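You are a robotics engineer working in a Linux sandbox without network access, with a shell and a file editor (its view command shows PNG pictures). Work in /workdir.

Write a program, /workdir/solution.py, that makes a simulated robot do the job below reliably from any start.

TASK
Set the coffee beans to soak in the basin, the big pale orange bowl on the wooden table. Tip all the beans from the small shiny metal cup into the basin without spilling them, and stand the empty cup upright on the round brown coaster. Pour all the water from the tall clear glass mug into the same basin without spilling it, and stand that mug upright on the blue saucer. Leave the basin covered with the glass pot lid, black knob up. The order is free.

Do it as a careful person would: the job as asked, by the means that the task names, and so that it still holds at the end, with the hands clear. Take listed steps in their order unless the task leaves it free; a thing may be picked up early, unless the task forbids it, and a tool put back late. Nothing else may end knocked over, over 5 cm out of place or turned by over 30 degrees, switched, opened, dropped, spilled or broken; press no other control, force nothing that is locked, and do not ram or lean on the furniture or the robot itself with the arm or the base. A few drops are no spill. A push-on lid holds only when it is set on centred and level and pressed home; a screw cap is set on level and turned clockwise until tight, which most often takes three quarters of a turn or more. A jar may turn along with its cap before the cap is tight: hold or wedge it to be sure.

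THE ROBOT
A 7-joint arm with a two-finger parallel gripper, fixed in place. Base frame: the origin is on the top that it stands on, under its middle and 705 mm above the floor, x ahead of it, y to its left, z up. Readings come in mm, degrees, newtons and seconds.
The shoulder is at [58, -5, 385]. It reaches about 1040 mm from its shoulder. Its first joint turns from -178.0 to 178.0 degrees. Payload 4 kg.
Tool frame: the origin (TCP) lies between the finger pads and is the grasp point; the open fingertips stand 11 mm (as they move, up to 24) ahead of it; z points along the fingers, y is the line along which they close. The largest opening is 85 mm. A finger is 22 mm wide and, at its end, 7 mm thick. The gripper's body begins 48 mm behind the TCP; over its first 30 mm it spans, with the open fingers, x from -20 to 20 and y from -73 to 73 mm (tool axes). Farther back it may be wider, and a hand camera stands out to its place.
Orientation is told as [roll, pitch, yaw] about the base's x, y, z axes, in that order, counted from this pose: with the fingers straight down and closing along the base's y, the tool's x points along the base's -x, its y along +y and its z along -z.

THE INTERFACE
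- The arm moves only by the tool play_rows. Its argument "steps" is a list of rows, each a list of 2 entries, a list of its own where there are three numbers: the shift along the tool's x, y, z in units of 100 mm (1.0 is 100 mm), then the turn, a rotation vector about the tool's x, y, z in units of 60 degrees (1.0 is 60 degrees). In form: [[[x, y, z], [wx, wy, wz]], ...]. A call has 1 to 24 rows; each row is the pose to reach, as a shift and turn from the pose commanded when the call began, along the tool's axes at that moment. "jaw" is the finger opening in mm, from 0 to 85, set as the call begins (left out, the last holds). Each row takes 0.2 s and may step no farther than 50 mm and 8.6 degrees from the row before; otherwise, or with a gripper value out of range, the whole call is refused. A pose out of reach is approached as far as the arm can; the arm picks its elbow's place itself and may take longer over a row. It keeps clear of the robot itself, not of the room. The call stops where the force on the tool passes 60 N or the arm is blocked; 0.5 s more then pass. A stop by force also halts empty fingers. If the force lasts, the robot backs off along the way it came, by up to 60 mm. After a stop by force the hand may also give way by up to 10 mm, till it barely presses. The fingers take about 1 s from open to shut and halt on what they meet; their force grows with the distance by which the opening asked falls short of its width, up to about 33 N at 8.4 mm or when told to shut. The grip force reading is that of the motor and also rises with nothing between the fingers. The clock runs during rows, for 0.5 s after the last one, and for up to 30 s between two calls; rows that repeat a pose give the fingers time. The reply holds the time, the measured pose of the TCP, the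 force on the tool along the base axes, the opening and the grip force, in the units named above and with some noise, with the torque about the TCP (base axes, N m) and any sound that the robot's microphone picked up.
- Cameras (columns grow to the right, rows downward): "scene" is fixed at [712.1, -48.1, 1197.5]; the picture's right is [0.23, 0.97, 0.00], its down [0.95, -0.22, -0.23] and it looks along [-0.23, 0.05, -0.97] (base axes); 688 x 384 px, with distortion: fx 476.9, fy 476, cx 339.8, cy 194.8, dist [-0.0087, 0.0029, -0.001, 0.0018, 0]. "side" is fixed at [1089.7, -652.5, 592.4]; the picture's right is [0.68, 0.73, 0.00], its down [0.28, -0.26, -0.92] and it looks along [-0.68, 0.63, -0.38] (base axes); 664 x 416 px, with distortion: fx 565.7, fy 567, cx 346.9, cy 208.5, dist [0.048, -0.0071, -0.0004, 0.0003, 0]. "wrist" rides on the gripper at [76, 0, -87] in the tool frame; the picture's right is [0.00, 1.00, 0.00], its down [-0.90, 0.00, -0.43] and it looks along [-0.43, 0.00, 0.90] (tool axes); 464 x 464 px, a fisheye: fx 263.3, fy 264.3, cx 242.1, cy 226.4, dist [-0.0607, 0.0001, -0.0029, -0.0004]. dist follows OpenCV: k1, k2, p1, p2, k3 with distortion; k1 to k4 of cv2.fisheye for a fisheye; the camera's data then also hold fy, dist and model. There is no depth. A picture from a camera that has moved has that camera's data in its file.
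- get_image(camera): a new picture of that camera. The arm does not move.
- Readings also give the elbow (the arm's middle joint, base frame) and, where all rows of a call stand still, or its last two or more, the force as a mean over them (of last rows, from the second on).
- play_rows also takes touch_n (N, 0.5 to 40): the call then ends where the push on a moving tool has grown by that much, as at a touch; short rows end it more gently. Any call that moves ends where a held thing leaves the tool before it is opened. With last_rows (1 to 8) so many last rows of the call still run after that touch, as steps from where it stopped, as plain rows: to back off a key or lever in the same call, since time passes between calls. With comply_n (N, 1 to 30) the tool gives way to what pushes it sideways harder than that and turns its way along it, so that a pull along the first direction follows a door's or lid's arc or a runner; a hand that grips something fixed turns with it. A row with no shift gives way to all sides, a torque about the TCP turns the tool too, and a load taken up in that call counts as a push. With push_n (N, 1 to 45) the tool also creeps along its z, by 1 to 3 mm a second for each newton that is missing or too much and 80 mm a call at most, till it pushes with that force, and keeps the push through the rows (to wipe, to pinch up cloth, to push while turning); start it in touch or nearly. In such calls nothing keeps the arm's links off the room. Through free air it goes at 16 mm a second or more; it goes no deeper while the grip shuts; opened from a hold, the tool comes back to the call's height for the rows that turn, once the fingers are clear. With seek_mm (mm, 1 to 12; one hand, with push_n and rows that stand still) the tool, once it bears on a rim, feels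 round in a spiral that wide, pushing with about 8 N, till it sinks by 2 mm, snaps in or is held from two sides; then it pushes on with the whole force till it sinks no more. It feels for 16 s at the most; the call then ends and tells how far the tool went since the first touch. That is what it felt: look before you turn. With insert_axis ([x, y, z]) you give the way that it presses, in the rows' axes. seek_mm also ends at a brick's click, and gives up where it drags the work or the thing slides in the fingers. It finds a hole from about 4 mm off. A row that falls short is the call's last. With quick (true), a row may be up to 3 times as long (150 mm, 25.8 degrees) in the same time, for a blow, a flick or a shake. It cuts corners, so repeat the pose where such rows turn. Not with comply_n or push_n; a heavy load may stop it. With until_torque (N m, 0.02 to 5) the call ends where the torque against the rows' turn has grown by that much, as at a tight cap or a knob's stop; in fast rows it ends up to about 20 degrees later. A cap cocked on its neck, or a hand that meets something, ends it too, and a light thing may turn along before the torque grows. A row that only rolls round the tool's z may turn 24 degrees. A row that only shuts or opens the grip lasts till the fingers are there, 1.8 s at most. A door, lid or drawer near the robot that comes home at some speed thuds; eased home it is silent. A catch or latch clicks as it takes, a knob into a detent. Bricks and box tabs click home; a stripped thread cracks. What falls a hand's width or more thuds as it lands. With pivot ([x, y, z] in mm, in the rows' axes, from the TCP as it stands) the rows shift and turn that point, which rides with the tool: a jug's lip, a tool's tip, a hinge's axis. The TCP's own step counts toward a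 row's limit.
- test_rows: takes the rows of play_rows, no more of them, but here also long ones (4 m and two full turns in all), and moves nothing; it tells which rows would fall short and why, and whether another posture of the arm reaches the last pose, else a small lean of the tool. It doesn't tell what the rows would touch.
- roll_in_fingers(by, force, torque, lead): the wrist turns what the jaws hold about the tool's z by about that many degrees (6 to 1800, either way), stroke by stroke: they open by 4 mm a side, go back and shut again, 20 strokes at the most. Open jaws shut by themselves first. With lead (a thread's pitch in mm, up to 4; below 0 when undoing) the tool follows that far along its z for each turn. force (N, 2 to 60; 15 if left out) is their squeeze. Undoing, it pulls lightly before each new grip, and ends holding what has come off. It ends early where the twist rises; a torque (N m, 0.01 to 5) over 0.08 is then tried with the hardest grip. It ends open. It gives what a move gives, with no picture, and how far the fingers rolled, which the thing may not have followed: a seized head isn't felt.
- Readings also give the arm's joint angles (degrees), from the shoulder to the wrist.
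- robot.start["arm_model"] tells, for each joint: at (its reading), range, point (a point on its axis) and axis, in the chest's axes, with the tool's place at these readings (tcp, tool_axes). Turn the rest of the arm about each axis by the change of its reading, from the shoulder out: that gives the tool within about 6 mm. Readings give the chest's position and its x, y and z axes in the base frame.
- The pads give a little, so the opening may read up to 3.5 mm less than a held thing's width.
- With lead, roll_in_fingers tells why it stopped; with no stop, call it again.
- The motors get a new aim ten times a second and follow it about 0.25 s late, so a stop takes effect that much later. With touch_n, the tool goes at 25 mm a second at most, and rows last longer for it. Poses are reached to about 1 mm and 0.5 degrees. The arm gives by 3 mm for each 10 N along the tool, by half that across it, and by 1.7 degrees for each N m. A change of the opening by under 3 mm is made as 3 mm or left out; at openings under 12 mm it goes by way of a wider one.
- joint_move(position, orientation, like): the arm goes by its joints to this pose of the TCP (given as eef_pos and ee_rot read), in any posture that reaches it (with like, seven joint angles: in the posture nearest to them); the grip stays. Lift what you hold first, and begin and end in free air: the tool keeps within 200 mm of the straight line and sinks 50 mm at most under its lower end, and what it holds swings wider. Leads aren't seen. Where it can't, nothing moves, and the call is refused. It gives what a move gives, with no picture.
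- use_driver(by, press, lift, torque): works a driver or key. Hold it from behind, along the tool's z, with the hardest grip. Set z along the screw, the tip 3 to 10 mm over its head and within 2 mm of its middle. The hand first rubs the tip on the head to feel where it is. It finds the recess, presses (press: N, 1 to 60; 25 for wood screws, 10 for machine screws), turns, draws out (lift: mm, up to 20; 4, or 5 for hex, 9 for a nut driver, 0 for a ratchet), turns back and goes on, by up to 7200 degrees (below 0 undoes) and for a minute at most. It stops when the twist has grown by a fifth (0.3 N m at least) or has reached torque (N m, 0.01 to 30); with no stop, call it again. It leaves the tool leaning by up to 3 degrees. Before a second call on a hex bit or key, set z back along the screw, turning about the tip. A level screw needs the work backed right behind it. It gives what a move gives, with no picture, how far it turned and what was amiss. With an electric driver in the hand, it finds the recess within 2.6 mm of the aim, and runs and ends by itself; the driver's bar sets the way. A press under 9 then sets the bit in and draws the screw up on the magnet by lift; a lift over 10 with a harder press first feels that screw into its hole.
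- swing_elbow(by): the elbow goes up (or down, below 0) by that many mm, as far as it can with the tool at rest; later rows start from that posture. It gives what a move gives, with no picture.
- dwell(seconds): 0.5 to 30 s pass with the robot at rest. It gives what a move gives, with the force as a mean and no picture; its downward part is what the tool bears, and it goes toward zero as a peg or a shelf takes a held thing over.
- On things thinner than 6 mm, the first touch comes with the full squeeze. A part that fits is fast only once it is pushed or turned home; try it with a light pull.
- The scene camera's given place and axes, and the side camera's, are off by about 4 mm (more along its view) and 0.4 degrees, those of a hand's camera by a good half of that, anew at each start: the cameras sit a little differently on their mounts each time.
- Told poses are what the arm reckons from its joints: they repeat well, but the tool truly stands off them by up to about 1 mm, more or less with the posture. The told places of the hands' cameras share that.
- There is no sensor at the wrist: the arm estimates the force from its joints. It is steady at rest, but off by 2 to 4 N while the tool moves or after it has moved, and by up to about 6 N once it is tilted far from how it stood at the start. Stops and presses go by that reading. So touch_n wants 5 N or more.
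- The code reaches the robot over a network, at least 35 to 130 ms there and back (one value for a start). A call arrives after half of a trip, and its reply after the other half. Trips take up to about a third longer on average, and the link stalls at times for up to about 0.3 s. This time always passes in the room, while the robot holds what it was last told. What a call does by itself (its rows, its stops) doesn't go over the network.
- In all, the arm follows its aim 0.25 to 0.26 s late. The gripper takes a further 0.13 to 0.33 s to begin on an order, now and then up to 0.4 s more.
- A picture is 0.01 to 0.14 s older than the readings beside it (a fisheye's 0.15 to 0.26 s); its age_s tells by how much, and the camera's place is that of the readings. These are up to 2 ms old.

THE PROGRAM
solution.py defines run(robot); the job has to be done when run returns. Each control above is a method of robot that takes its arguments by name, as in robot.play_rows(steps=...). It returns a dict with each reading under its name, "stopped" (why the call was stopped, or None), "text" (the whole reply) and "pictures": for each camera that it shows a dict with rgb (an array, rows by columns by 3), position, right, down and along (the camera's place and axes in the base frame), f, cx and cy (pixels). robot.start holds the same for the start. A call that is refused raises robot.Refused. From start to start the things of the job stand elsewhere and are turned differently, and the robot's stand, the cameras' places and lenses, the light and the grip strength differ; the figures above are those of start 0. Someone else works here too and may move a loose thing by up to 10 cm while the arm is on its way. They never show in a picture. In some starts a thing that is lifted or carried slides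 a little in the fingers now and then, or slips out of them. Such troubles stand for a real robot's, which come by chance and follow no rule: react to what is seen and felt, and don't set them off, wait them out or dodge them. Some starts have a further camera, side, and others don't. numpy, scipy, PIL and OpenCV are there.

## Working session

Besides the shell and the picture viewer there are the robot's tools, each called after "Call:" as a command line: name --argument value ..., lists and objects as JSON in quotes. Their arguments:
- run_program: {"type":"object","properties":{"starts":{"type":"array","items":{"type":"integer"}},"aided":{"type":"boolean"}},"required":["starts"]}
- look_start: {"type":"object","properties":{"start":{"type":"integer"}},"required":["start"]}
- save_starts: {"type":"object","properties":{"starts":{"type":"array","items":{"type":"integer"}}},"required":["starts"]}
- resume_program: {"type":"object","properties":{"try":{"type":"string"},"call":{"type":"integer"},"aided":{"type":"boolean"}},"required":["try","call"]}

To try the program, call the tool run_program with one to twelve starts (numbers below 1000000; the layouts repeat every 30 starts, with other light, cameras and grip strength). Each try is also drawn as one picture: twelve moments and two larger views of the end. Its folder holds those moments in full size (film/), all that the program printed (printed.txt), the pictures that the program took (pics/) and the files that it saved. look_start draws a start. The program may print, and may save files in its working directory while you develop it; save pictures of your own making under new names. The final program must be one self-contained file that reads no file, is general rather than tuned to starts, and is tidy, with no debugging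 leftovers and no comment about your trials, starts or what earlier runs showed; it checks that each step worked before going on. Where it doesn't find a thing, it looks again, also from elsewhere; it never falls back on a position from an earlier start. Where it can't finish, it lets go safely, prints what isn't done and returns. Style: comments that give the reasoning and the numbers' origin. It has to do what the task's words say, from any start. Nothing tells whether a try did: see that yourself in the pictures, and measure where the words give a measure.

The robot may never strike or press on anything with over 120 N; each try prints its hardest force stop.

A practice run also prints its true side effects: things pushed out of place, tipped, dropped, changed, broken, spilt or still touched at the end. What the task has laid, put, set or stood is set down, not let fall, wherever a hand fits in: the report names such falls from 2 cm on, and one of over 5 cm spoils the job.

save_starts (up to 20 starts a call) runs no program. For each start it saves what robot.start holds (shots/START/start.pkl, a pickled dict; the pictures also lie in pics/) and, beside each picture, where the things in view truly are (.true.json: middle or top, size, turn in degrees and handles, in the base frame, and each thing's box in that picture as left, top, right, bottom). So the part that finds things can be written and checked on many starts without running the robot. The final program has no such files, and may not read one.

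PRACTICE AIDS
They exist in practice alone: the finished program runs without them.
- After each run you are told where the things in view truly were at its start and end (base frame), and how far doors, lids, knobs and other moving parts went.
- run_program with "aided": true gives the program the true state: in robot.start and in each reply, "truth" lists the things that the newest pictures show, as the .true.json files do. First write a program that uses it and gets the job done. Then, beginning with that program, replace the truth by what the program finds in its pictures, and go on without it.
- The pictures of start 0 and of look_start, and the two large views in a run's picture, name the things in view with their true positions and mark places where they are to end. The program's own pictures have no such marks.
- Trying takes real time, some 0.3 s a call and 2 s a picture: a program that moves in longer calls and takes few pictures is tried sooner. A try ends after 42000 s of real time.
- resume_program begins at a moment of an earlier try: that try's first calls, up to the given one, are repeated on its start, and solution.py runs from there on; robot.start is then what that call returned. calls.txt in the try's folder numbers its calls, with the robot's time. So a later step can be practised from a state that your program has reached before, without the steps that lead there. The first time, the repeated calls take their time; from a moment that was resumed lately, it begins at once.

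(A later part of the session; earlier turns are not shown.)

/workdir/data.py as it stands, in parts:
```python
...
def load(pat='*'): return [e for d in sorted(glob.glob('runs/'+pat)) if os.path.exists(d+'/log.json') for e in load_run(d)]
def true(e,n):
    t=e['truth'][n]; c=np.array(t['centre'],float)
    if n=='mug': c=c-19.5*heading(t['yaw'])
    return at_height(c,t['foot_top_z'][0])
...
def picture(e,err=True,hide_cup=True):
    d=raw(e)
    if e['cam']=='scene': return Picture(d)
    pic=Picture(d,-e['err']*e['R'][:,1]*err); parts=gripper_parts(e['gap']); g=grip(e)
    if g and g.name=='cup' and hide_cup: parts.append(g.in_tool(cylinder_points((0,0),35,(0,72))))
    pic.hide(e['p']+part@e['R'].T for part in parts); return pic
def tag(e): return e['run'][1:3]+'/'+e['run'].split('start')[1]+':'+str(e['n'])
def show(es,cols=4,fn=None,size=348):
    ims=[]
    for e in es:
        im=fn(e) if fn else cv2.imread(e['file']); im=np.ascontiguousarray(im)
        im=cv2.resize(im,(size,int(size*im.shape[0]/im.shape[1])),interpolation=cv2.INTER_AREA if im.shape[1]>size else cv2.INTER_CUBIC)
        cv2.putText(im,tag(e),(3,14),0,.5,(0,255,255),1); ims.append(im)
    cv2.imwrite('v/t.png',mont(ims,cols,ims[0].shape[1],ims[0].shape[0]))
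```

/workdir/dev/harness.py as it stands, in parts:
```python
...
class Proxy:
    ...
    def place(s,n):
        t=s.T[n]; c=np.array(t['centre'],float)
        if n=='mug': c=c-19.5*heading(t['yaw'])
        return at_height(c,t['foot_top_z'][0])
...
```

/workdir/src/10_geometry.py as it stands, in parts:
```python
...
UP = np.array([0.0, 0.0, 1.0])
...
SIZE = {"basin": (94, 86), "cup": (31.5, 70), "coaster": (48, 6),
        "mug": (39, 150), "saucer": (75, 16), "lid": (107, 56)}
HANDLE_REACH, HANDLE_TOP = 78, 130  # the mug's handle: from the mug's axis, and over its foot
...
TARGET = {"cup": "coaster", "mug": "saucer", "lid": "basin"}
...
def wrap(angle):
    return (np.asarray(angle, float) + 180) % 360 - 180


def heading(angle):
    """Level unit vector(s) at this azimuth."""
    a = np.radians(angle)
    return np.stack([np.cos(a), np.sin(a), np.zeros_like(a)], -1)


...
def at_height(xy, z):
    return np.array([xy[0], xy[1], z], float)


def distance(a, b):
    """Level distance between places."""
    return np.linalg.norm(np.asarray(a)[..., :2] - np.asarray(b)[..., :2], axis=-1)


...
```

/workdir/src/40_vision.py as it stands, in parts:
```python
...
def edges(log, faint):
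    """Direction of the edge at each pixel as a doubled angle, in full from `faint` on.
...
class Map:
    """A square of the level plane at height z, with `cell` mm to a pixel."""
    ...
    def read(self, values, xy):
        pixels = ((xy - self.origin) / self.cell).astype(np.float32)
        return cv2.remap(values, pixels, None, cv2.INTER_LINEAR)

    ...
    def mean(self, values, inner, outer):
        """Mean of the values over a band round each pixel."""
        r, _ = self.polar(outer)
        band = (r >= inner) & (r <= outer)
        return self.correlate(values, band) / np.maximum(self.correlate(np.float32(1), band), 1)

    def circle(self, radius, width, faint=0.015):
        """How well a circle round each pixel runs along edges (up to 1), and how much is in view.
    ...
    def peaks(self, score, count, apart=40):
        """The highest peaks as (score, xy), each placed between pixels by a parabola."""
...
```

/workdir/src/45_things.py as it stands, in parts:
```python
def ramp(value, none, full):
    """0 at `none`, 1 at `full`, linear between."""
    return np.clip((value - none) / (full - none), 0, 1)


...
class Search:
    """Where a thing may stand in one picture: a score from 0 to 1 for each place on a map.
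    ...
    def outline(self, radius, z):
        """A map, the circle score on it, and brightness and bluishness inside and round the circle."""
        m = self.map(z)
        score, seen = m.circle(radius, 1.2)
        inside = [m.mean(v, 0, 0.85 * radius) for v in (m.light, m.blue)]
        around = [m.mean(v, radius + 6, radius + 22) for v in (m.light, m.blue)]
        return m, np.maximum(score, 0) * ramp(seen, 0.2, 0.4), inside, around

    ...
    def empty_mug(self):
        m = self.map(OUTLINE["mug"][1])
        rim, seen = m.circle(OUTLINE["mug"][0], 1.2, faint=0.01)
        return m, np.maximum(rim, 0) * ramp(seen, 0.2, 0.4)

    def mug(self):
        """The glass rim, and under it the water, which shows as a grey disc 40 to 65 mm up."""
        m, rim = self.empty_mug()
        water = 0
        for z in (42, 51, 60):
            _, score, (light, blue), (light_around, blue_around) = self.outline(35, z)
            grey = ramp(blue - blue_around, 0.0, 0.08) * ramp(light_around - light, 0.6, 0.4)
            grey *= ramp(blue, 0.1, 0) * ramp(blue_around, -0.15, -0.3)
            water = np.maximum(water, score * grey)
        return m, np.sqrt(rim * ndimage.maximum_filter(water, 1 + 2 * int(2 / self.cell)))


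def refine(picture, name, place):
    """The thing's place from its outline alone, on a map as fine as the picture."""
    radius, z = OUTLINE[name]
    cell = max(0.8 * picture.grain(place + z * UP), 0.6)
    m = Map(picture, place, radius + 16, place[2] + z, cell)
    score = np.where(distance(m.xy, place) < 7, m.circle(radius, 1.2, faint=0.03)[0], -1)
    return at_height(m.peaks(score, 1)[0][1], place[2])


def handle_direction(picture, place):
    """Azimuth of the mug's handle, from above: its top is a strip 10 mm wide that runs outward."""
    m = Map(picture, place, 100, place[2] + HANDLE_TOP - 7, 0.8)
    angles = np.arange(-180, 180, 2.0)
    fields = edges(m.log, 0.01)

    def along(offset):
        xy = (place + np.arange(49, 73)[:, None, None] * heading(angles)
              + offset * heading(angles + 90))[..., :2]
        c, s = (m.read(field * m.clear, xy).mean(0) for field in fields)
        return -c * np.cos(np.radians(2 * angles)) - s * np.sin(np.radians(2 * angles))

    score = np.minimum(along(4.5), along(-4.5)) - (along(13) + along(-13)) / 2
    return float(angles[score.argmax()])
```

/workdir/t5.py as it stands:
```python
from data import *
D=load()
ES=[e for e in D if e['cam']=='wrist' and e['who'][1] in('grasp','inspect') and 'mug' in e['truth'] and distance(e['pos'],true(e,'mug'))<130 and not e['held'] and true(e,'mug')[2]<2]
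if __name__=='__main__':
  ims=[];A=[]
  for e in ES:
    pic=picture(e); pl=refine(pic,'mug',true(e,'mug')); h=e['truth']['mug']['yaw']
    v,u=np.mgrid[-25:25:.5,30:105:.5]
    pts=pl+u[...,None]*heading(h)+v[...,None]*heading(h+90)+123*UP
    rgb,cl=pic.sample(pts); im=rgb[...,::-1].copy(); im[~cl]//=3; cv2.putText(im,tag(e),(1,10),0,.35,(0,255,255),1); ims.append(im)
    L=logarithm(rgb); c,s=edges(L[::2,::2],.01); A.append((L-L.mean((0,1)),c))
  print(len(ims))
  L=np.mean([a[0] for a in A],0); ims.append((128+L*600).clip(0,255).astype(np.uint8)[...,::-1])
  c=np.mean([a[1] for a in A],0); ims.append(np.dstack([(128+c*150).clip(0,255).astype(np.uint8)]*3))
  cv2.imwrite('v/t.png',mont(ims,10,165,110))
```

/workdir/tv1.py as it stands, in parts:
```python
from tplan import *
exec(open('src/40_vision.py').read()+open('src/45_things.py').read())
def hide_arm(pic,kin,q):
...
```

View /workdir/v/t.png

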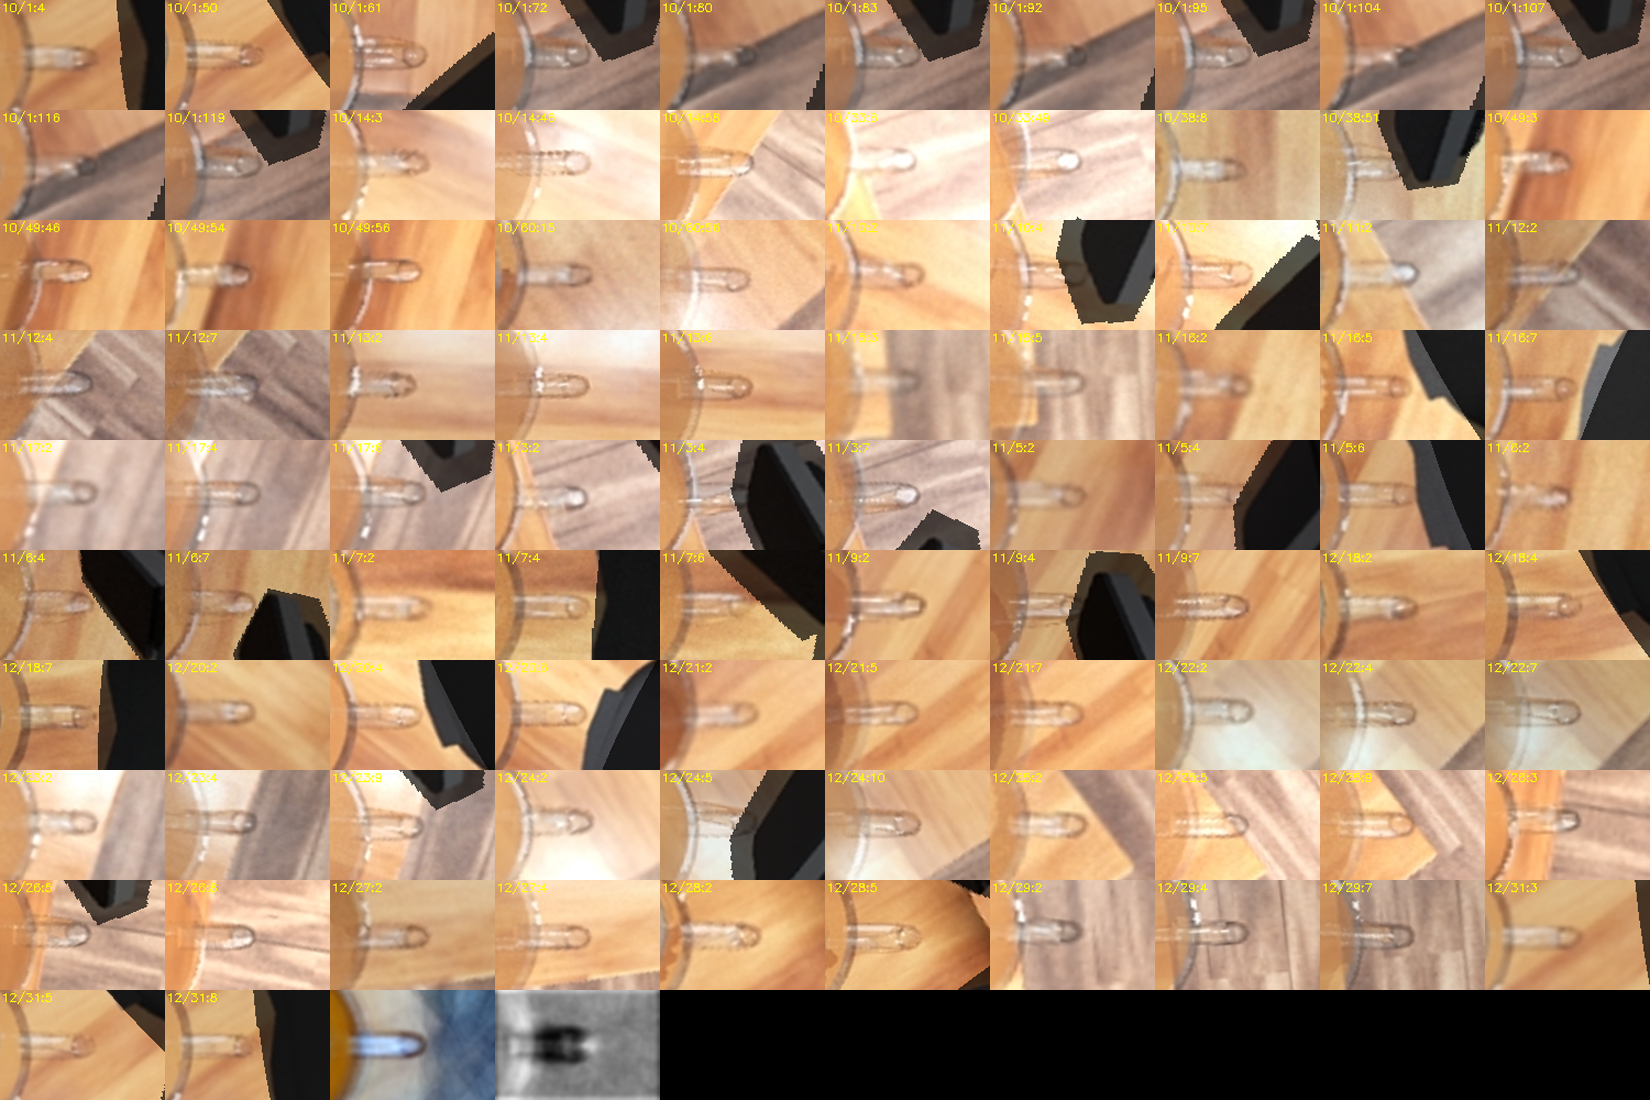

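```bash
cd /workdir; cat > t6.py <<'E'
from t5 import *
angles=np.arange(-180,180,2.0)
def feats(pic,place):
    m=Map(pic,place,112,place[2]+123,.7); c2,s2=edges(m.log,.01); L=cv2.GaussianBlur(m.light,(0,0),.6); B=cv2.GaussianBlur(m.blue,(0,0),1)
    def rd(f,u,v):
        u,v=np.broadcast_arrays(np.atleast_1d(u),np.atleast_1d(v))
        return m.read(f,(place+u[:,None,None]*heading(angles)+v[:,None,None]*heading(angles+90))[...,:2])
    def al(u,v,n):
        a=np.radians(2*(angles+np.reshape(n,(-1,1)))); return (rd(c2*m.clear,u,v)*np.cos(a)+rd(s2*m.clear,u,v)*np.sin(a)).mean(0)
    U=np.arange(48,65.); V=np.arange(78,100.); F={}
    F['sides']=np.minimum(al(U,4,90),al(U,-4,90)); F['beside']=(al(U,13,90)+al(U,-13,90))/2; F['beyond']=(al(V,4,90)+al(V,-4,90))/2
    F['cont']=np.maximum(F['beside'],F['beyond'])
    def ridge(u,v,n,k=.03):
        d=heading(np.atleast_1d(n)*1.0)*2.4; on=rd(L,u,v); a,b=rd(L,u+d[:,0],v+d[:,1]),rd(L,u-d[:,0],v-d[:,1])
        return (np.tanh(((a+b)/2-on)/k)*rd(m.clear,u,v)).mean(0)
    F['rsides']=np.minimum(ridge(U,4.7,90),ridge(U,-4.7,90))
    n=np.arange(-75,76,15.); d=heading(n)*4.7
    F['rtip']=np.max([ridge(r+d[:,0],d[:,1],n) for r in (62.5,64,65.5,67)],0)
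    F['etip']=np.max([al(r+d[:,0],d[:,1],n) for r in (62.5,64,65.5,67)],0)
    for nm,f,k in (('blue',B,.08),('light',L,.08)):
        core=rd(f,U,0); F[nm]=(np.tanh(np.minimum(core-rd(f,U,9),core-rd(f,U,-9))/k)*rd(m.clear,U,0)).mean(0)
    F['clear']=rd(m.clear,np.arange(48,72.),0).mean(0)
    return F
if __name__=='__main__':
    R=[]
    for e in ES:
        pic=picture(e); pl=refine(pic,'mug',true(e,'mug')); R.append((tag(e),np.abs(wrap(angles-e['truth']['mug']['yaw'])),feats(pic,pl)))
    pickle.dump(R,open('v/h.pkl','wb'))
E
OMP_NUM_THREADS=1 python3 t6.py; cat > t7.py <<'E'
import pickle,numpy as np
from scipy import optimize,special
R=pickle.load(open('v/h.pkl','rb'))
def ev(w,show=5):
    r=[]
    for t,d,F in R:
        s=sum(k*F[n] for n,k in w.items()); r.append((s[d<6].max()-s[d>15].max(),s[d<6].max(),s[d>15].max(),t,F['clear'][d<2].mean()))
    r.sort(); print({k:round(v,2) for k,v in w.items()},'true pct',np.percentile([a[1] for a in r],[0,5,25,50]).round(2),'false pct',np.percentile([a[2] for a in r],[50,90,100]).round(2)); print('   ',[(a[3],round(float(a[1]),2),round(float(a[2]),2),round(float(a[4]),1)) for a in r[:show]])
for names in (['sides','beside'],['sides','beside','beyond','rsides','rtip','etip','blue','light'],['sides','cont','rtip','blue'],['rsides','rtip','blue'],['sides','cont','rtip','etip','blue']):
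    X=np.array([[F[n] for n in names] for _,_,F in R]); Dd=np.array([d for _,d,_ in R])
    def loss(w):
        s=np.einsum('k,nka->na',w,X); return (special.logsumexp(np.where((Dd<6)|(Dd>15),s,-99),1)-special.logsumexp(np.where(Dd<6,s,-99),1)).sum()+.03*(w**2).sum()
    w=optimize.minimize(loss,np.zeros(len(names))).x; ev(dict(zip(names,(w/np.abs(w).max()).tolist())),6)
E
python3 t7.py
```

```text
{'sides': 1.0, 'beside': -0.57} true pct [0.26 0.35 0.51 0.59] false pct [0.42 0.54 0.66]
    [('10/1:72', 0.26, 0.54, 1.0), ('11/10:4', 0.31, 0.52, 0.6), ('10/1:95', 0.29, 0.49, 1.0), ('10/14:46', 0.38, 0.54, 1.0), ('10/1:107', 0.34, 0.49, 1.0), ('10/1:83', 0.35, 0.48, 1.0)]
{'sides': 1.0, 'beside': -0.19, 'beyond': -0.2, 'rsides': 0.44, 'rtip': 0.33, 'etip': 0.45, 'blue': 0.3, 'light': -0.1} true pct [0.53 0.78 1.24 1.47] false pct [0.53 0.88 1.24]
    [('12/24:5', 0.57, 0.48, 0.6), ('10/1:116', 0.65, 0.48, 1.0), ('11/10:4', 0.53, 0.37, 0.6), ('11/3:4', 0.74, 0.56, 0.6), ('10/1:95', 1.43, 1.24, 1.0), ('12/28:2', 0.81, 0.62, 1.0)]
{'sides': 1.0, 'cont': -0.48, 'rtip': 0.67, 'blue': 0.22} true pct [0.24 0.66 1.   1.16] false pct [0.56 0.78 1.09]
    [('12/24:5', 0.24, 0.57, 0.6), ('11/10:4', 0.39, 0.58, 0.6), ('10/1:95', 0.91, 1.09, 1.0), ('12/22:7', 0.51, 0.51, 1.0), ('11/6:7', 0.79, 0.78, 1.0), ('11/3:4', 0.55, 0.52, 0.6)]
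{'rsides': -1.0, 'rtip': -0.19, 'blue': 0.26} true pct [0.49 0.62 0.87 1.05] false pct [0.87 1.01 1.15]
    [('10/1:116', 0.49, 0.84, 1.0), ('12/24:5', 0.62, 0.94, 0.6), ('10/1:80', 0.54, 0.85, 1.0), ('10/1:83', 0.81, 1.1, 1.0), ('10/1:104', 0.55, 0.83, 1.0), ('12/22:7', 0.78, 1.05, 1.0)]
{'sides': 1.0, 'cont': -0.36, 'rtip': 0.4, 'etip': 0.58, 'blue': 0.23} true pct [0.3  0.74 1.1  1.32] false pct [0.56 0.93 1.32]
    [('12/24:5', 0.3, 0.54, 0.6), ('10/1:95', 1.15, 1.32, 1.0), ('11/10:4', 0.43, 0.52, 0.6), ('11/3:4', 0.6, 0.55, 0.6), ('10/1:72', 1.28, 1.19, 1.0), ('10/14:46', 0.73, 0.58, 1.0)]
```

```bash
cd /workdir; sed -i 's/d<6/d<3.5/g; s/Dd<6/Dd<3.5/g' t7.py; cat >> t7.py <<'E'
from t6 import *
w={'sides':1,'beside':-.25,'beyond':-.25,'rsides':.5,'rtip':.5,'etip':.5,'blue':.3}; ev(w,8)
r=sorted(R,key=lambda a:-sum(k*a[2][n] for n,k in w.items())[a[1]>15].max())[:8]
es=[next(e for e in ES if tag(e)==a[0]) for a in r]; S={a[0]:a for a in r}
def fn(e):
    pl=true(e,'mug'); m=Map(picture(e),pl,110,123,.6); im=(np.exp(m.log)-25).clip(0,255).astype(np.uint8)[...,::-1].copy(); im[m.clear==0]//=2
    a=S[tag(e)]; s=np.where(a[1]>15,sum(k*a[2][n] for n,k in w.items()),-9); i=s.argmax(); print(tag(e),{n:round(float(v[i]),2) for n,v in a[2].items()})
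    cv2.circle(im,tuple((((pl+85*heading(angles[i]))[:2]-m.origin)/.6).astype(int).tolist()),4,(0,0,255),-1); return im
show(es,4,fn)
E
OMP_NUM_THREADS=1 python3 t7.py
```

```text
{'sides': 1.0, 'beside': -0.58} true pct [0.25 0.33 0.5  0.59] false pct [0.42 0.54 0.66]
    [('10/1:72', 0.25, 0.53, 1.0), ('11/10:4', 0.31, 0.51, 0.6), ('10/1:95', 0.29, 0.49, 1.0), ('11/10:2', 0.31, 0.5, 1.0), ('10/14:46', 0.39, 0.55, 1.0), ('10/1:107', 0.34, 0.48, 1.0)]
{'sides': 1.0, 'beside': -0.2, 'beyond': -0.2, 'rsides': 0.44, 'rtip': 0.32, 'etip': 0.44, 'blue': 0.31, 'light': -0.09} true pct [0.53 0.78 1.23 1.47] false pct [0.53 0.87 1.24]
    [('12/24:5', 0.56, 0.48, 0.6), ('10/1:116', 0.64, 0.48, 1.0), ('11/10:4', 0.53, 0.37, 0.6), ('11/3:4', 0.74, 0.56, 0.6), ('10/1:95', 1.43, 1.24, 1.0), ('12/28:2', 0.81, 0.6, 1.0)]
{'sides': 1.0, 'cont': -0.47, 'rtip': 0.69, 'blue': 0.22} true pct [0.24 0.67 1.01 1.19] false pct [0.56 0.8  1.11]
    [('12/24:5', 0.24, 0.58, 0.6), ('11/10:4', 0.4, 0.59, 0.6), ('10/1:95', 0.93, 1.11, 1.0), ('11/6:7', 0.81, 0.8, 1.0), ('12/22:7', 0.52, 0.51, 1.0), ('11/3:4', 0.56, 0.52, 0.6)]
{'rsides': 0.6, 'rtip': 1.0, 'blue': 0.61} true pct [0.09 0.49 1.21 1.52] false pct [0.73 0.95 1.19]
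    [('12/24:5', 0.09, 0.72, 0.6), ('11/3:4', 0.38, 0.87, 0.6), ('11/10:7', 0.16, 0.64, 1.0), ('11/10:4', 0.39, 0.69, 0.6), ('10/1:116', 0.49, 0.78, 1.0), ('10/1:104', 0.49, 0.69, 1.0)]
{'sides': 1.0, 'cont': -0.33, 'rtip': 0.41, 'etip': 0.57, 'blue': 0.24} true pct [0.29 0.75 1.11 1.35] false pct [0.57 0.96 1.35]
    [('12/24:5', 0.29, 0.56, 0.6), ('10/1:95', 1.17, 1.35, 1.0), ('11/10:4', 0.44, 0.53, 0.6), ('11/3:4', 0.61, 0.55, 0.6), ('10/1:72', 1.31, 1.21, 1.0), ('10/14:46', 0.74, 0.59, 1.0)]
{'sides': 1, 'beside': -0.25, 'beyond': -0.25, 'rsides': 0.5, 'rtip': 0.5, 'etip': 0.5, 'blue': 0.3} true pct [0.5 0.9 1.4 1.7] false pct [0.6 0.9 1.4]
    [('11/10:4', 0.53, 0.53, 0.6), ('12/24:5', 0.56, 0.56, 0.6), ('11/3:4', 0.75, 0.61, 0.6), ('10/1:50', 1.18, 0.99, 1.0), ('12/28:2', 0.9, 0.64, 1.0), ('10/1:95', 1.63, 1.35, 1.0), ('10/1:116', 0.87, 0.59, 1.0), ('12/18:4', 1.2, 0.91, 1.0)]
10/1:95 {'sides': 0.65, 'beside': 0.35, 'beyond': 0.23, 'cont': 0.35, 'rsides': 0.82, 'rtip': 0.58, 'etip': 0.28, 'blue': 0.03, 'light': -0.28, 'clear': 1.0}
10/1:72 {'sides': 0.72, 'beside': 0.32, 'beyond': 0.1, 'cont': 0.32, 'rsides': 0.03, 'rtip': 0.54, 'etip': 0.58, 'blue': 0.19, 'light': 0.34, 'clear': 1.0}
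12/31:8 {'sides': 0.52, 'beside': 0.31, 'beyond': 0.61, 'cont': 0.61, 'rsides': 0.01, 'rtip': 0.93, 'etip': 0.61, 'blue': 0.23, 'light': 0.31, 'clear': 1.0}
10/38:51 {'sides': 0.72, 'beside': 0.1, 'beyond': 0.0, 'cont': 0.1, 'rsides': 0.51, 'rtip': 0.17, 'etip': 0.18, 'blue': -0.01, 'light': 0.03, 'clear': 0.88}
10/1:107 {'sides': 0.7, 'beside': 0.37, 'beyond': 0.26, 'cont': 0.37, 'rsides': 0.27, 'rtip': 0.27, 'etip': 0.52, 'blue': 0.12, 'light': 0.19, 'clear': 1.0}
10/1:61 {'sides': 0.67, 'beside': 0.3, 'beyond': 0.69, 'cont': 0.69, 'rsides': 0.11, 'rtip': 0.88, 'etip': -0.01, 'blue': 0.41, 'light': 0.6, 'clear': 1.0}
11/5:4 {'sides': 0.63, 'beside': 0.12, 'beyond': 0.0, 'cont': 0.12, 'rsides': 0.54, 'rtip': 0.17, 'etip': 0.11, 'blue': 0.05, 'light': 0.28, 'clear': 0.75}
10/1:50 {'sides': 0.77, 'beside': 0.44, 'beyond': 0.15, 'cont': 0.44, 'rsides': -0.05, 'rtip': 0.36, 'etip': 0.3, 'blue': 0.16, 'light': 0.38, 'clear': 0.98}
```

View /workdir/v/t.png

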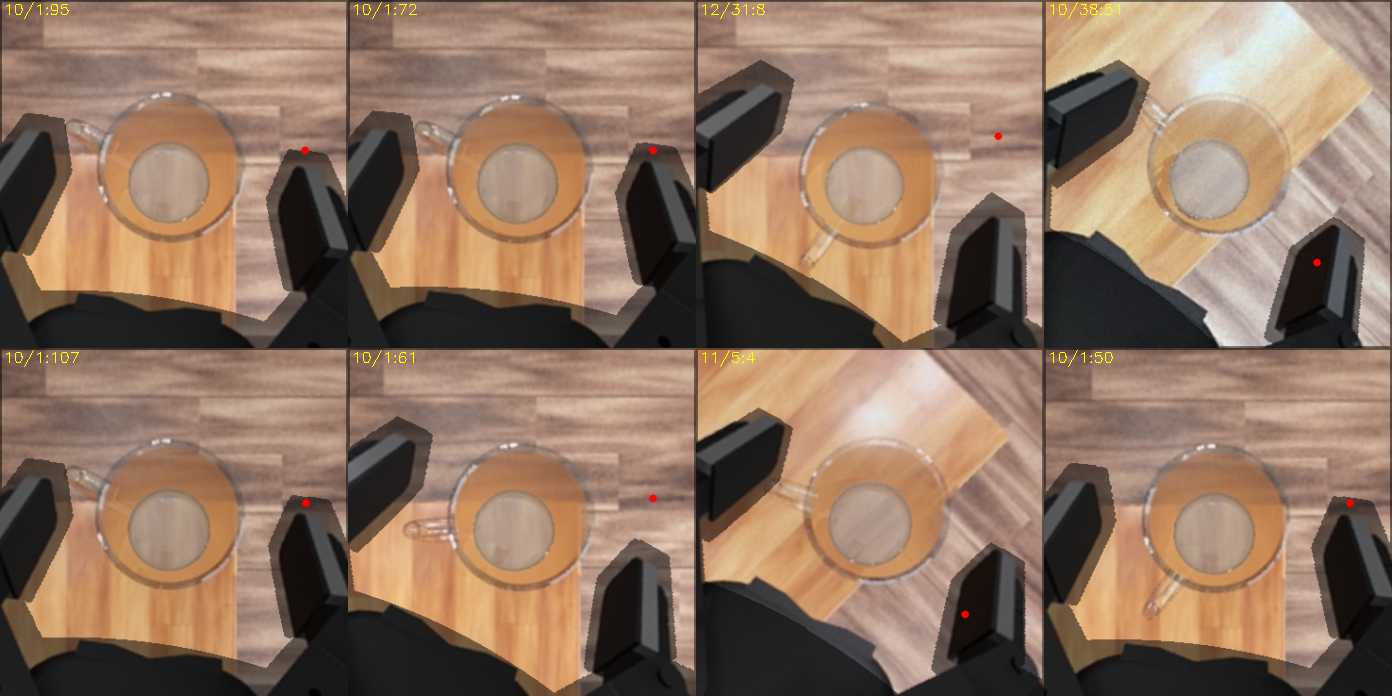

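```bash
cd /workdir; python3 - <<'E'
p='src/45_things.py'; s=open(p).read()
s=s[:s.index("def handle_direction(")]
s+='''def handle_direction(picture, place, expected=None):
    """Azimuth of the mug's handle, seen from above.

    Its top is a strip 9 mm wide, paler and bluer than the ground, in a dark outline that ends in
    a round tip about 69 mm out. Floor planks beyond the table's edge share one or two of these
    marks, so all are summed: the handle comes to about 1.7, the best plank to about 0.6.
    """
    m = Map(picture, place, 112, place[2] + HANDLE_TOP - 7, 0.7)
    angles = np.arange(-180, 180, 2.0)
    cosine, sine = edges(m.log, 0.01)
    light, blue = cv2.GaussianBlur(m.light, (0, 0), 0.6), cv2.GaussianBlur(m.blue, (0, 0), 1)

    def read(values, out, aside):
        """Values[point, angle] at points given outward along and aside of each direction."""
        out, aside = (np.reshape(a, (-1, 1, 1)) for a in (out, aside))
        return m.read(values, (place + out * heading(angles) + aside * heading(angles + 90))[..., :2])

    def edge(out, aside, normal):
        a = np.radians(2 * (angles + np.reshape(normal, (-1, 1))))
        fit = read(cosine, out, aside) * np.cos(a) + read(sine, out, aside) * np.sin(a)
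        return (fit * read(m.clear, out, aside)).mean(0)

    def dark_line(out, aside, normal):
        x, y, _ = 2.4 * heading(normal).T
        beside = (read(light, out + x, aside + y) + read(light, out - x, aside - y)) / 2
        return (np.tanh((beside - read(light, out, aside)) / 0.03) * read(m.clear, out, aside)).mean(0)

    strip, beyond, arc = np.arange(48, 65), np.arange(78, 100), np.arange(-75, 76, 15)
    x, y, _ = 4.7 * heading(arc).T
    ground = np.maximum(read(blue, strip, 9), read(blue, strip, -9))
    score = (np.min([edge(strip, side, 90) for side in (4, -4)], 0)
             + np.min([dark_line(strip, side, 90) for side in (4.7, -4.7)], 0) / 2
             + np.max([edge(r + x, y, arc) + dark_line(r + x, y, arc) for r in (62.5, 64.5, 66.5)], 0) / 2
             + np.tanh((read(blue, strip, 0) - ground) / 0.08).mean(0) / 3
             - sum(edge(strip, 13 * side, 90) + edge(beyond, 4 * side, 90) for side in (1, -1)) / 8)
    if expected is not None:  # an earlier view settles a close call
        score += 0.4 * (np.abs(wrap(angles - expected)) < 9)
    return float(angles[score.argmax()])
'''
open(p,'w').write(s)
E
cat > t6.py <<'E'
from t5 import *
print([int(wrap(handle_direction(picture(e),refine(picture(e),'mug',true(e,'mug')))-e['truth']['mug']['yaw'])) for e in ES])
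RS=[e for e in D if e['who'][1]=='check_still_there']
def nm(e): return min(SIZE if 0 else TARGET,key=lambda n:distance(e['p'],true(e,n)) if n in e['truth'] else 1e9)
ms=[e for e in RS if nm(e)=='mug']
for e in ms:
    pic=picture(e); tr=true(e,'mug'); y=e['R'][:,1]; x=np.cross(UP,y); out=''
    for r,z in ((37.5,149),(38,2),(36,8),(35,42),(35,51),(35,60)):
        m=Map(pic,tr,135,z,2); sc,seen=m.circle(r,1.2,.01); d=distance(m.xy,tr); s,xy=m.peaks(np.where(d<22,sc,0),1)[0]; dd=at_height(xy,0)-tr
        out+=' | %.2f %.2f %4.0f %3.0f'%(s,np.where(d>30,sc,0).max(),dd@x,dd@y)
    print(tag(e),'%.0f'%e['pos'][2],out)
show(ms[9:33],6,size=280)
E
OMP_NUM_THREADS=1 python3 t6.py
```

```text
[1, 1, 0, 0, 0, 0, 2, 0, 0, 0, 0, 0, 0, -2, 0, -3, -3, 2, 2, -1, -1, 1, -1, 0, 2, -1, 1, -1, -1, -1, -1, 1, 0, 0, 2, -2, 0, 1, 1, 1, -1, -1, -1, 1, -1, -1, 1, 1, -1, 0, -2, -2, 0, 0, -2, 0, 0, 0, 1, 1, 1, -1, 1, -1, -1, -1, 1, -1, -1, -1, -1, -1, 1, -1, -93, -1, 1, 1, 1, -2, 0, 2, 0, 0, -1, 1, -1, -1, 1, 1, 1, -1]
10/1:52 312  | 0.69 0.42   -2  -1 | 0.57 0.56    5   4 | 0.56 0.54    3   2 | 0.58 0.46   -4  -4 | 0.58 0.48   -6  -2 | 0.63 0.47   -6   2
10/1:63 313  | 0.56 0.41   -0   0 | 0.60 0.54    4   2 | 0.58 0.50    3   1 | 0.64 0.42    2   1 | 0.66 0.44   -2   1 | 0.68 0.46   -6   2
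10/1:74 220  | 0.38 0.48    8  -4 | 0.61 0.61    7   2 | 0.59 0.57    3   1 | 0.71 0.63    9  -1 | 0.72 0.64    2   1 | 0.69 0.59   -6   2
10/1:85 219  | 0.39 0.49    8  -3 | 0.61 0.60    8   2 | 0.60 0.56    4   1 | 0.72 0.66   10  -0 | 0.73 0.60    2   2 | 0.69 0.61   -5   3
10/1:97 219  | 0.40 0.51   10  -3 | 0.61 0.60    8   3 | 0.60 0.57    4   2 | 0.72 0.62   10  -0 | 0.73 0.57    3   1 | 0.69 0.64   -5   3
10/1:109 219  | 0.40 0.49   10  -3 | 0.59 0.58    8   1 | 0.57 0.55    6  -1 | 0.72 0.56   10  -2 | 0.72 0.56    3   0 | 0.68 0.64   -5   2
10/1:121 218  | 0.37 0.47    7  -4 | 0.61 0.61    7   2 | 0.60 0.58    4   2 | 0.73 0.64   10   1 | 0.73 0.66    2   2 | 0.69 0.59   -6   2
10/14:48 312  | 0.49 0.60    4  -1 | 0.64 0.55   10   0 | 0.62 0.63    9   1 | 0.65 0.58   -3   1 | 0.66 0.58   -6   1 | 0.67 0.56    4   2
10/14:60 219  | 0.52 0.49   10  -1 | 0.46 0.67    7  -1 | 0.47 0.67    1   0 | 0.79 0.49   17  -1 | 0.78 0.51    9   0 | 0.73 0.63    2   1
10/33:51 204  | 0.41 0.38   11  -1 | 0.51 0.66   17  -2 | 0.51 0.61    5   0 | 0.79 0.45   13   0 | 0.74 0.65    4  -1 | 0.59 0.77   -4  -2
10/38:53 219  | 0.28 0.51    1   5 | 0.66 0.60   12   1 | 0.65 0.59    9   1 | 0.79 0.60    8  -0 | 0.76 0.59   -0  -0 | 0.67 0.56   -8   2
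10/49:48 219  | 0.41 0.59   14  -3 | 0.64 0.71   16  -0 | 0.59 0.68   12  -0 | 0.80 0.66   10   1 | 0.80 0.64    3  -0 | 0.75 0.61   -5  -0
10/49:58 219  | 0.38 0.58    9  -3 | 0.60 0.76   13  -1 | 0.56 0.75    8  -1 | 0.80 0.78    9  -3 | 0.77 0.78    1  -2 | 0.66 0.72   -7  -1
10/60:58 219  | 0.44 0.62    1  -1 | 0.62 0.61   15  -2 | 0.58 0.56   11  -2 | 0.71 0.56   10   1 | 0.66 0.54    2   0 | 0.55 0.56   -7  -2
11/10:9 202  | 0.37 0.42   16  11 | 0.48 0.66    3   0 | 0.49 0.63   -6   0 | 0.82 0.54    7   4 | 0.79 0.57   -1   4 | 0.71 0.59  -11   3
11/12:9 203  | 0.43 0.46    2  -1 | 0.54 0.74   13   1 | 0.53 0.72   10   1 | 0.74 0.58    7   1 | 0.62 0.59   -1  -1 | 0.58 0.59  -17   1
11/13:8 201  | 0.49 0.34    5  -2 | 0.49 0.66   18  -1 | 0.49 0.62    8  -0 | 0.85 0.67   14  -1 | 0.84 0.58    5  -1 | 0.72 0.53   -4  -2
11/15:7 203  | 0.28 0.39    8   2 | 0.53 0.50   11  -4 | 0.51 0.51    6  -3 | 0.70 0.56   10  -1 | 0.68 0.45    2  -1 | 0.58 0.72   -6  -2
11/16:9 203  | 0.38 0.80   14   1 | 0.44 0.72   10  -3 | 0.41 0.70    4  -2 | 0.75 0.63    7  -2 | 0.69 0.66   -2  -2 | 0.57 0.57  -14  -3
11/17:8 203  | 0.51 0.47   13  11 | 0.59 0.60   14  -1 | 0.56 0.58    9  -1 | 0.79 0.46    6  -1 | 0.78 0.59   -3  -1 | 0.68 0.49  -11  -0
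11/3:9 202  | 0.45 0.35    3   0 | 0.49 0.59    4   3 | 0.49 0.54   -1   2 | 0.77 0.52   11   2 | 0.78 0.51    2   2 | 0.69 0.74   -7   0
11/5:8 204  | 0.36 0.50   11   4 | 0.43 0.53   13  -0 | 0.41 0.53    8  -1 | 0.63 0.51   19   2 | 0.65 0.52   11   2 | 0.61 0.54    2  -1
11/6:9 203  | 0.34 0.53   12  -2 | 0.52 0.49   19   5 | 0.45 0.50    9   7 | 0.78 0.48   14   2 | 0.79 0.53    6   1 | 0.66 0.57   -3   2
11/7:8 202  | 0.37 0.41   -9  -8 | 0.62 0.65   13  -7 | 0.60 0.62    9  -7 | 0.78 0.63    6  -7 | 0.77 0.61   -2  -8 | 0.64 0.62  -11  -8
11/9:9 203  | 0.66 0.49   11   3 | 0.53 0.53   14  -2 | 0.48 0.48    8  -1 | 0.81 0.46    9  -3 | 0.80 0.46    1  -1 | 0.72 0.52   -8  -0
12/18:9 204  | 0.48 0.57    8  -8 | 0.40 0.44   14  -1 | 0.39 0.44    9  -1 | 0.57 0.58    4  -3 | 0.54 0.57   -4  -1 | 0.47 0.50  -10   3
12/20:8 219  | 0.29 0.72    8   3 | 0.63 0.59   17  -0 | 0.63 0.58   13  -0 | 0.73 0.50   11   1 | 0.69 0.54    3   0 | 0.57 0.66   -5   0
12/21:9 204  | 0.45 0.59    3  -2 | 0.57 0.57    8   1 | 0.56 0.55    1   4 | 0.81 0.57   12   1 | 0.81 0.56    3  -0 | 0.73 0.78   -5  -0
12/22:9 203  | 0.32 0.58   19   0 | 0.48 0.52   17  11 | 0.43 0.53   13  13 | 0.74 0.56   14   3 | 0.80 0.55    7   3 | 0.76 0.58   -2   3
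12/23:11 203  | 0.43 0.38    6   5 | 0.44 0.59   13  -1 | 0.43 0.59    7  -1 | 0.76 0.50   17  -2 | 0.80 0.46    7   1 | 0.78 0.60   -2   0
12/24:12 219  | 0.32 0.57   17   6 | 0.47 0.50   20   2 | 0.48 0.52   18   2 | 0.61 0.50   20   2 | 0.69 0.51   11   1 | 0.65 0.52    1   3
12/25:11 218  | 0.45 0.43    6  -2 | 0.51 0.65   10   0 | 0.52 0.60    5  -0 | 0.78 0.57   15  -3 | 0.75 0.61    7  -3 | 0.70 0.60   -2  -1
12/26:10 220  | 0.62 0.45    9   1 | 0.60 0.64   10  -1 | 0.61 0.64    6  -0 | 0.78 0.56   16   2 | 0.75 0.52    9  -0 | 0.70 0.58    1  -1
12/27:6 203  | 0.58 0.50    8  -2 | 0.40 0.59    8  -1 | 0.42 0.60    2  -6 | 0.69 0.70   19  -5 | 0.72 0.78    9  -4 | 0.71 0.72   -1  -2
12/28:7 220  | 0.49 0.60    8  -1 | 0.49 0.69   10   3 | 0.48 0.64    5   3 | 0.73 0.44    5   3 | 0.68 0.53   -2   1 | 0.52 0.59  -10   2
12/29:9 204  | 0.49 0.41    4   3 | 0.64 0.68   15  -1 | 0.63 0.65   11  -1 | 0.72 0.50    7  -4 | 0.66 0.55   -1  -0 | 0.56 0.50  -10   0
12/31:10 220  | 0.60 0.51   15   2 | 0.37 0.60   13  -2 | 0.36 0.57    8  -2 | 0.47 0.59    4   2 | 0.49 0.62   -3   2 | 0.40 0.60  -11   1
```

View /workdir/v/t.png

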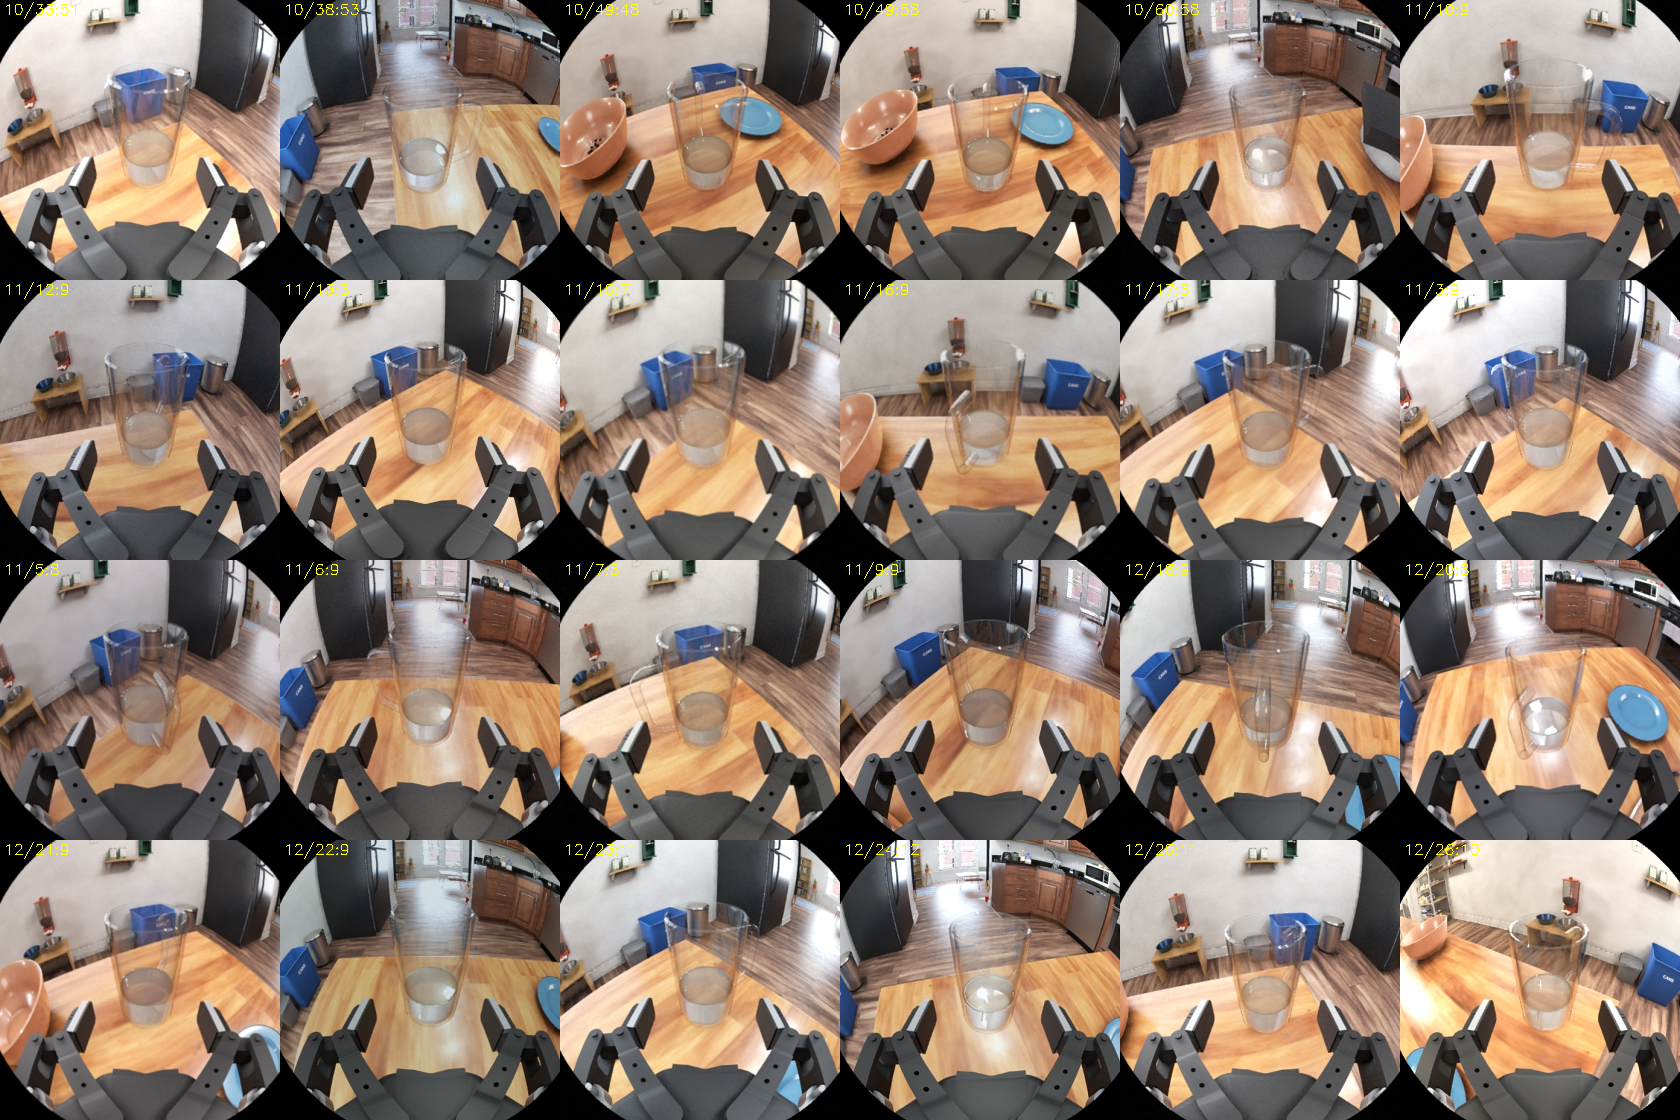

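```bash
cd /workdir; python3 - <<'E'
p='src/45_things.py'; s=open(p).read()
old=s[s.index("    def mug(self):"):s.index("def refine(")]
s=s.replace(old,'''    def water(self):
        """The water in the mug shows as a grey disc 40 to 65 mm up."""
        best = 0
        for z in (42, 51, 60):
            m, score, (light, blue), (light_around, blue_around) = self.outline(35, z)
            grey = ramp(blue - blue_around, 0.0, 0.08) * ramp(light_around - light, 0.6, 0.4)
            grey *= ramp(blue, 0.1, 0) * ramp(blue_around, -0.15, -0.3)
            best = np.maximum(best, score * grey)
        return m, best

    def mug(self):
        """The glass rim with the water under it."""
        m, rim = self.empty_mug()
        return m, np.sqrt(rim * ndimage.maximum_filter(self.water()[1], 1 + 2 * int(2 / self.cell)))


''')
open(p,'w').write(s)
E
cat > t6.py <<'E'
from t5 import *
RS=[e for e in D if e['who'][1]=='check_still_there']
def nm(e): return min(TARGET,key=lambda n:distance(e['p'],true(e,n)) if n in e['truth'] else 1e9)
for n,f in (('mug','water'),('cup','cup'),('lid','lid')):
  out=[]
  for e in RS:
    if nm(e)!=n: continue
    pic=picture(e); tr=true(e,n); y=e['R'][:,1]; x=np.cross(UP,y)
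    m,sc=getattr(Search(pic,tr,135,2),f)(); d=distance(m.xy,tr); s,xy=m.peaks(np.where(d<25,sc,0),1)[0]; dd=at_height(xy,0)-tr
    out.append('%s %.2f %.2f %3.0f %3.0f'%(tag(e),s,np.where(d>35,sc,0).max(),dd@x,dd@y))
  print(n,' | '.join(out))
for e in ES:
    if e['run'].startswith(('011','012')):
        pl=refine(picture(e),'mug',true(e,'mug')); print(tag(e),'%.1f'%((pl-true(e,'mug'))@e['R'][:,1]),end='  ')
E
OMP_NUM_THREADS=1 python3 t6.py
```

```text
mug 10/1:52 0.56 0.45  -2   2 | 10/1:63 0.65 0.38  -5   2 | 10/1:74 0.69 0.53   2  -0 | 10/1:85 0.70 0.52   2   0 | 10/1:97 0.69 0.50   3   1 | 10/1:109 0.69 0.49   3  -0 | 10/1:121 0.70 0.54   2   0 | 10/14:48 0.65 0.53   4   2 | 10/14:60 0.76 0.48   9  -0 | 10/33:51 0.77 0.74  13   0 | 10/38:53 0.30 0.33  -1   2 | 10/49:48 0.78 0.39   3  -0 | 10/49:58 0.78 0.56   9  -3 | 10/60:58 0.68 0.53  10   1 | 11/10:9 0.81 0.38   7   4 | 11/12:9 0.72 0.58   7   1 | 11/13:8 0.83 0.44  14  -1 | 11/15:7 0.65 0.53   2  -1 | 11/16:9 0.73 0.60   7  -2 | 11/17:8 0.77 0.32   5  -1 | 11/3:9 0.75 0.53   2   2 | 11/5:8 0.62 0.44  11   2 | 11/6:9 0.77 0.51   5   1 | 11/7:8 0.76 0.50   6  -7 | 11/9:9 0.79 0.40   1  -1 | 12/18:9 0.55 0.48   4  -2 | 12/20:8 0.71 0.35  11   1 | 12/21:9 0.79 0.76   3  -0 | 12/22:9 0.78 0.49   7   3 | 12/23:11 0.78 0.38   7   1 | 12/24:12 0.66 0.38  11   1 | 12/25:11 0.74 0.54  15  -3 | 12/26:10 0.75 0.53  16   2 | 12/27:6 0.69 0.66   9  -4 | 12/28:7 0.71 0.41   5   3 | 12/29:9 0.69 0.31   7  -4 | 12/31:10 0.47 0.26  -3   2
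cup 10/1:12 0.98 0.05   2  -1 | 10/14:9 0.97 0.01   6   1 | 10/33:12 0.98 0.04   2   0 | 10/38:13 0.97 0.01   6  -3 | 10/49:10 0.98 0.00   1  -1 | 10/60:20 0.97 0.07  -2   2
lid 10/1:163 0.89 0.07   1   1 | 10/1:187 0.93 0.04  -1   2 | 10/14:95 0.91 0.03   3  -3 | 10/14:109 0.90 0.05   1  -0 | 10/33:86 0.92 0.16   3  -2 | 10/38:88 0.91 0.07   4  -2 | 10/38:104 0.92 0.02   4  -1 | 10/49:94 0.91 0.06   2  -1 | 10/49:104 0.92 0.09   2  -1 | 10/49:114 0.91 0.07   2  -1 | 10/49:124 0.91 0.08   2  -2 | 10/49:134 0.91 0.06   3  -2 | 10/49:144 0.91 0.08   1  -1 | 10/49:154 0.92 0.07   2  -2 | 10/49:164 0.91 0.07   2  -1 | 10/60:90 0.89 0.07  -1  -0 | 10/60:100 0.90 0.05  -1  -1 | 10/60:110 0.90 0.05  -0  -1 | 10/60:120 0.90 0.03  -1  -1 | 10/60:140 0.93 0.07   1  -1 | 10/60:153 0.92 0.08  -1  -2 | 10/60:163 0.91 0.07  -0  -1
11/10:2 1.5  11/10:4 2.7  11/10:7 2.4  11/11:2 -2.3  11/12:2 -0.3  11/12:4 -0.6  11/12:7 -0.8  11/13:2 -2.5  11/13:4 -0.5  11/13:6 -0.1  11/15:3 -4.2  11/15:5 -3.2  11/16:2 -4.9  11/16:5 -3.1  11/16:7 -4.1  11/17:2 -2.3  11/17:4 -1.4  11/17:6 -1.0  11/3:2 -2.5  11/3:4 -1.3  11/3:7 -0.4  11/5:2 -1.5  11/5:4 -0.9  11/5:6 0.2  11/6:2 -1.6  11/6:4 2.6  11/6:7 0.8  11/7:2 -6.5  11/7:4 -5.7  11/7:6 -6.2  11/9:2 0.9  11/9:4 0.1  11/9:7 -0.7  12/18:2 -2.6  12/18:4 -0.4  12/18:7 -1.6  12/20:2 -0.9  12/20:4 -1.2  12/20:6 -0.3  12/21:2 1.8  12/21:5 -0.1  12/21:7 0.0  12/22:2 1.7  12/22:4 0.9  12/22:7 3.1  12/23:2 -0.7  12/23:4 -0.9  12/23:9 -0.5  12/24:2 1.1  12/24:5 2.8  12/24:10 1.6  12/25:2 -2.9  12/25:5 -2.7  12/25:9 -1.8  12/26:3 1.2  12/26:5 2.1  12/26:8 1.6  12/27:2 -4.0  12/27:4 -1.6  12/28:2 1.7  12/28:5 3.2  12/29:2 -3.5  12/29:4 -2.3  12/29:7 -1.9  12/31:3 -2.4  12/31:5 -0.7  12/31:8 -1.5  
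```

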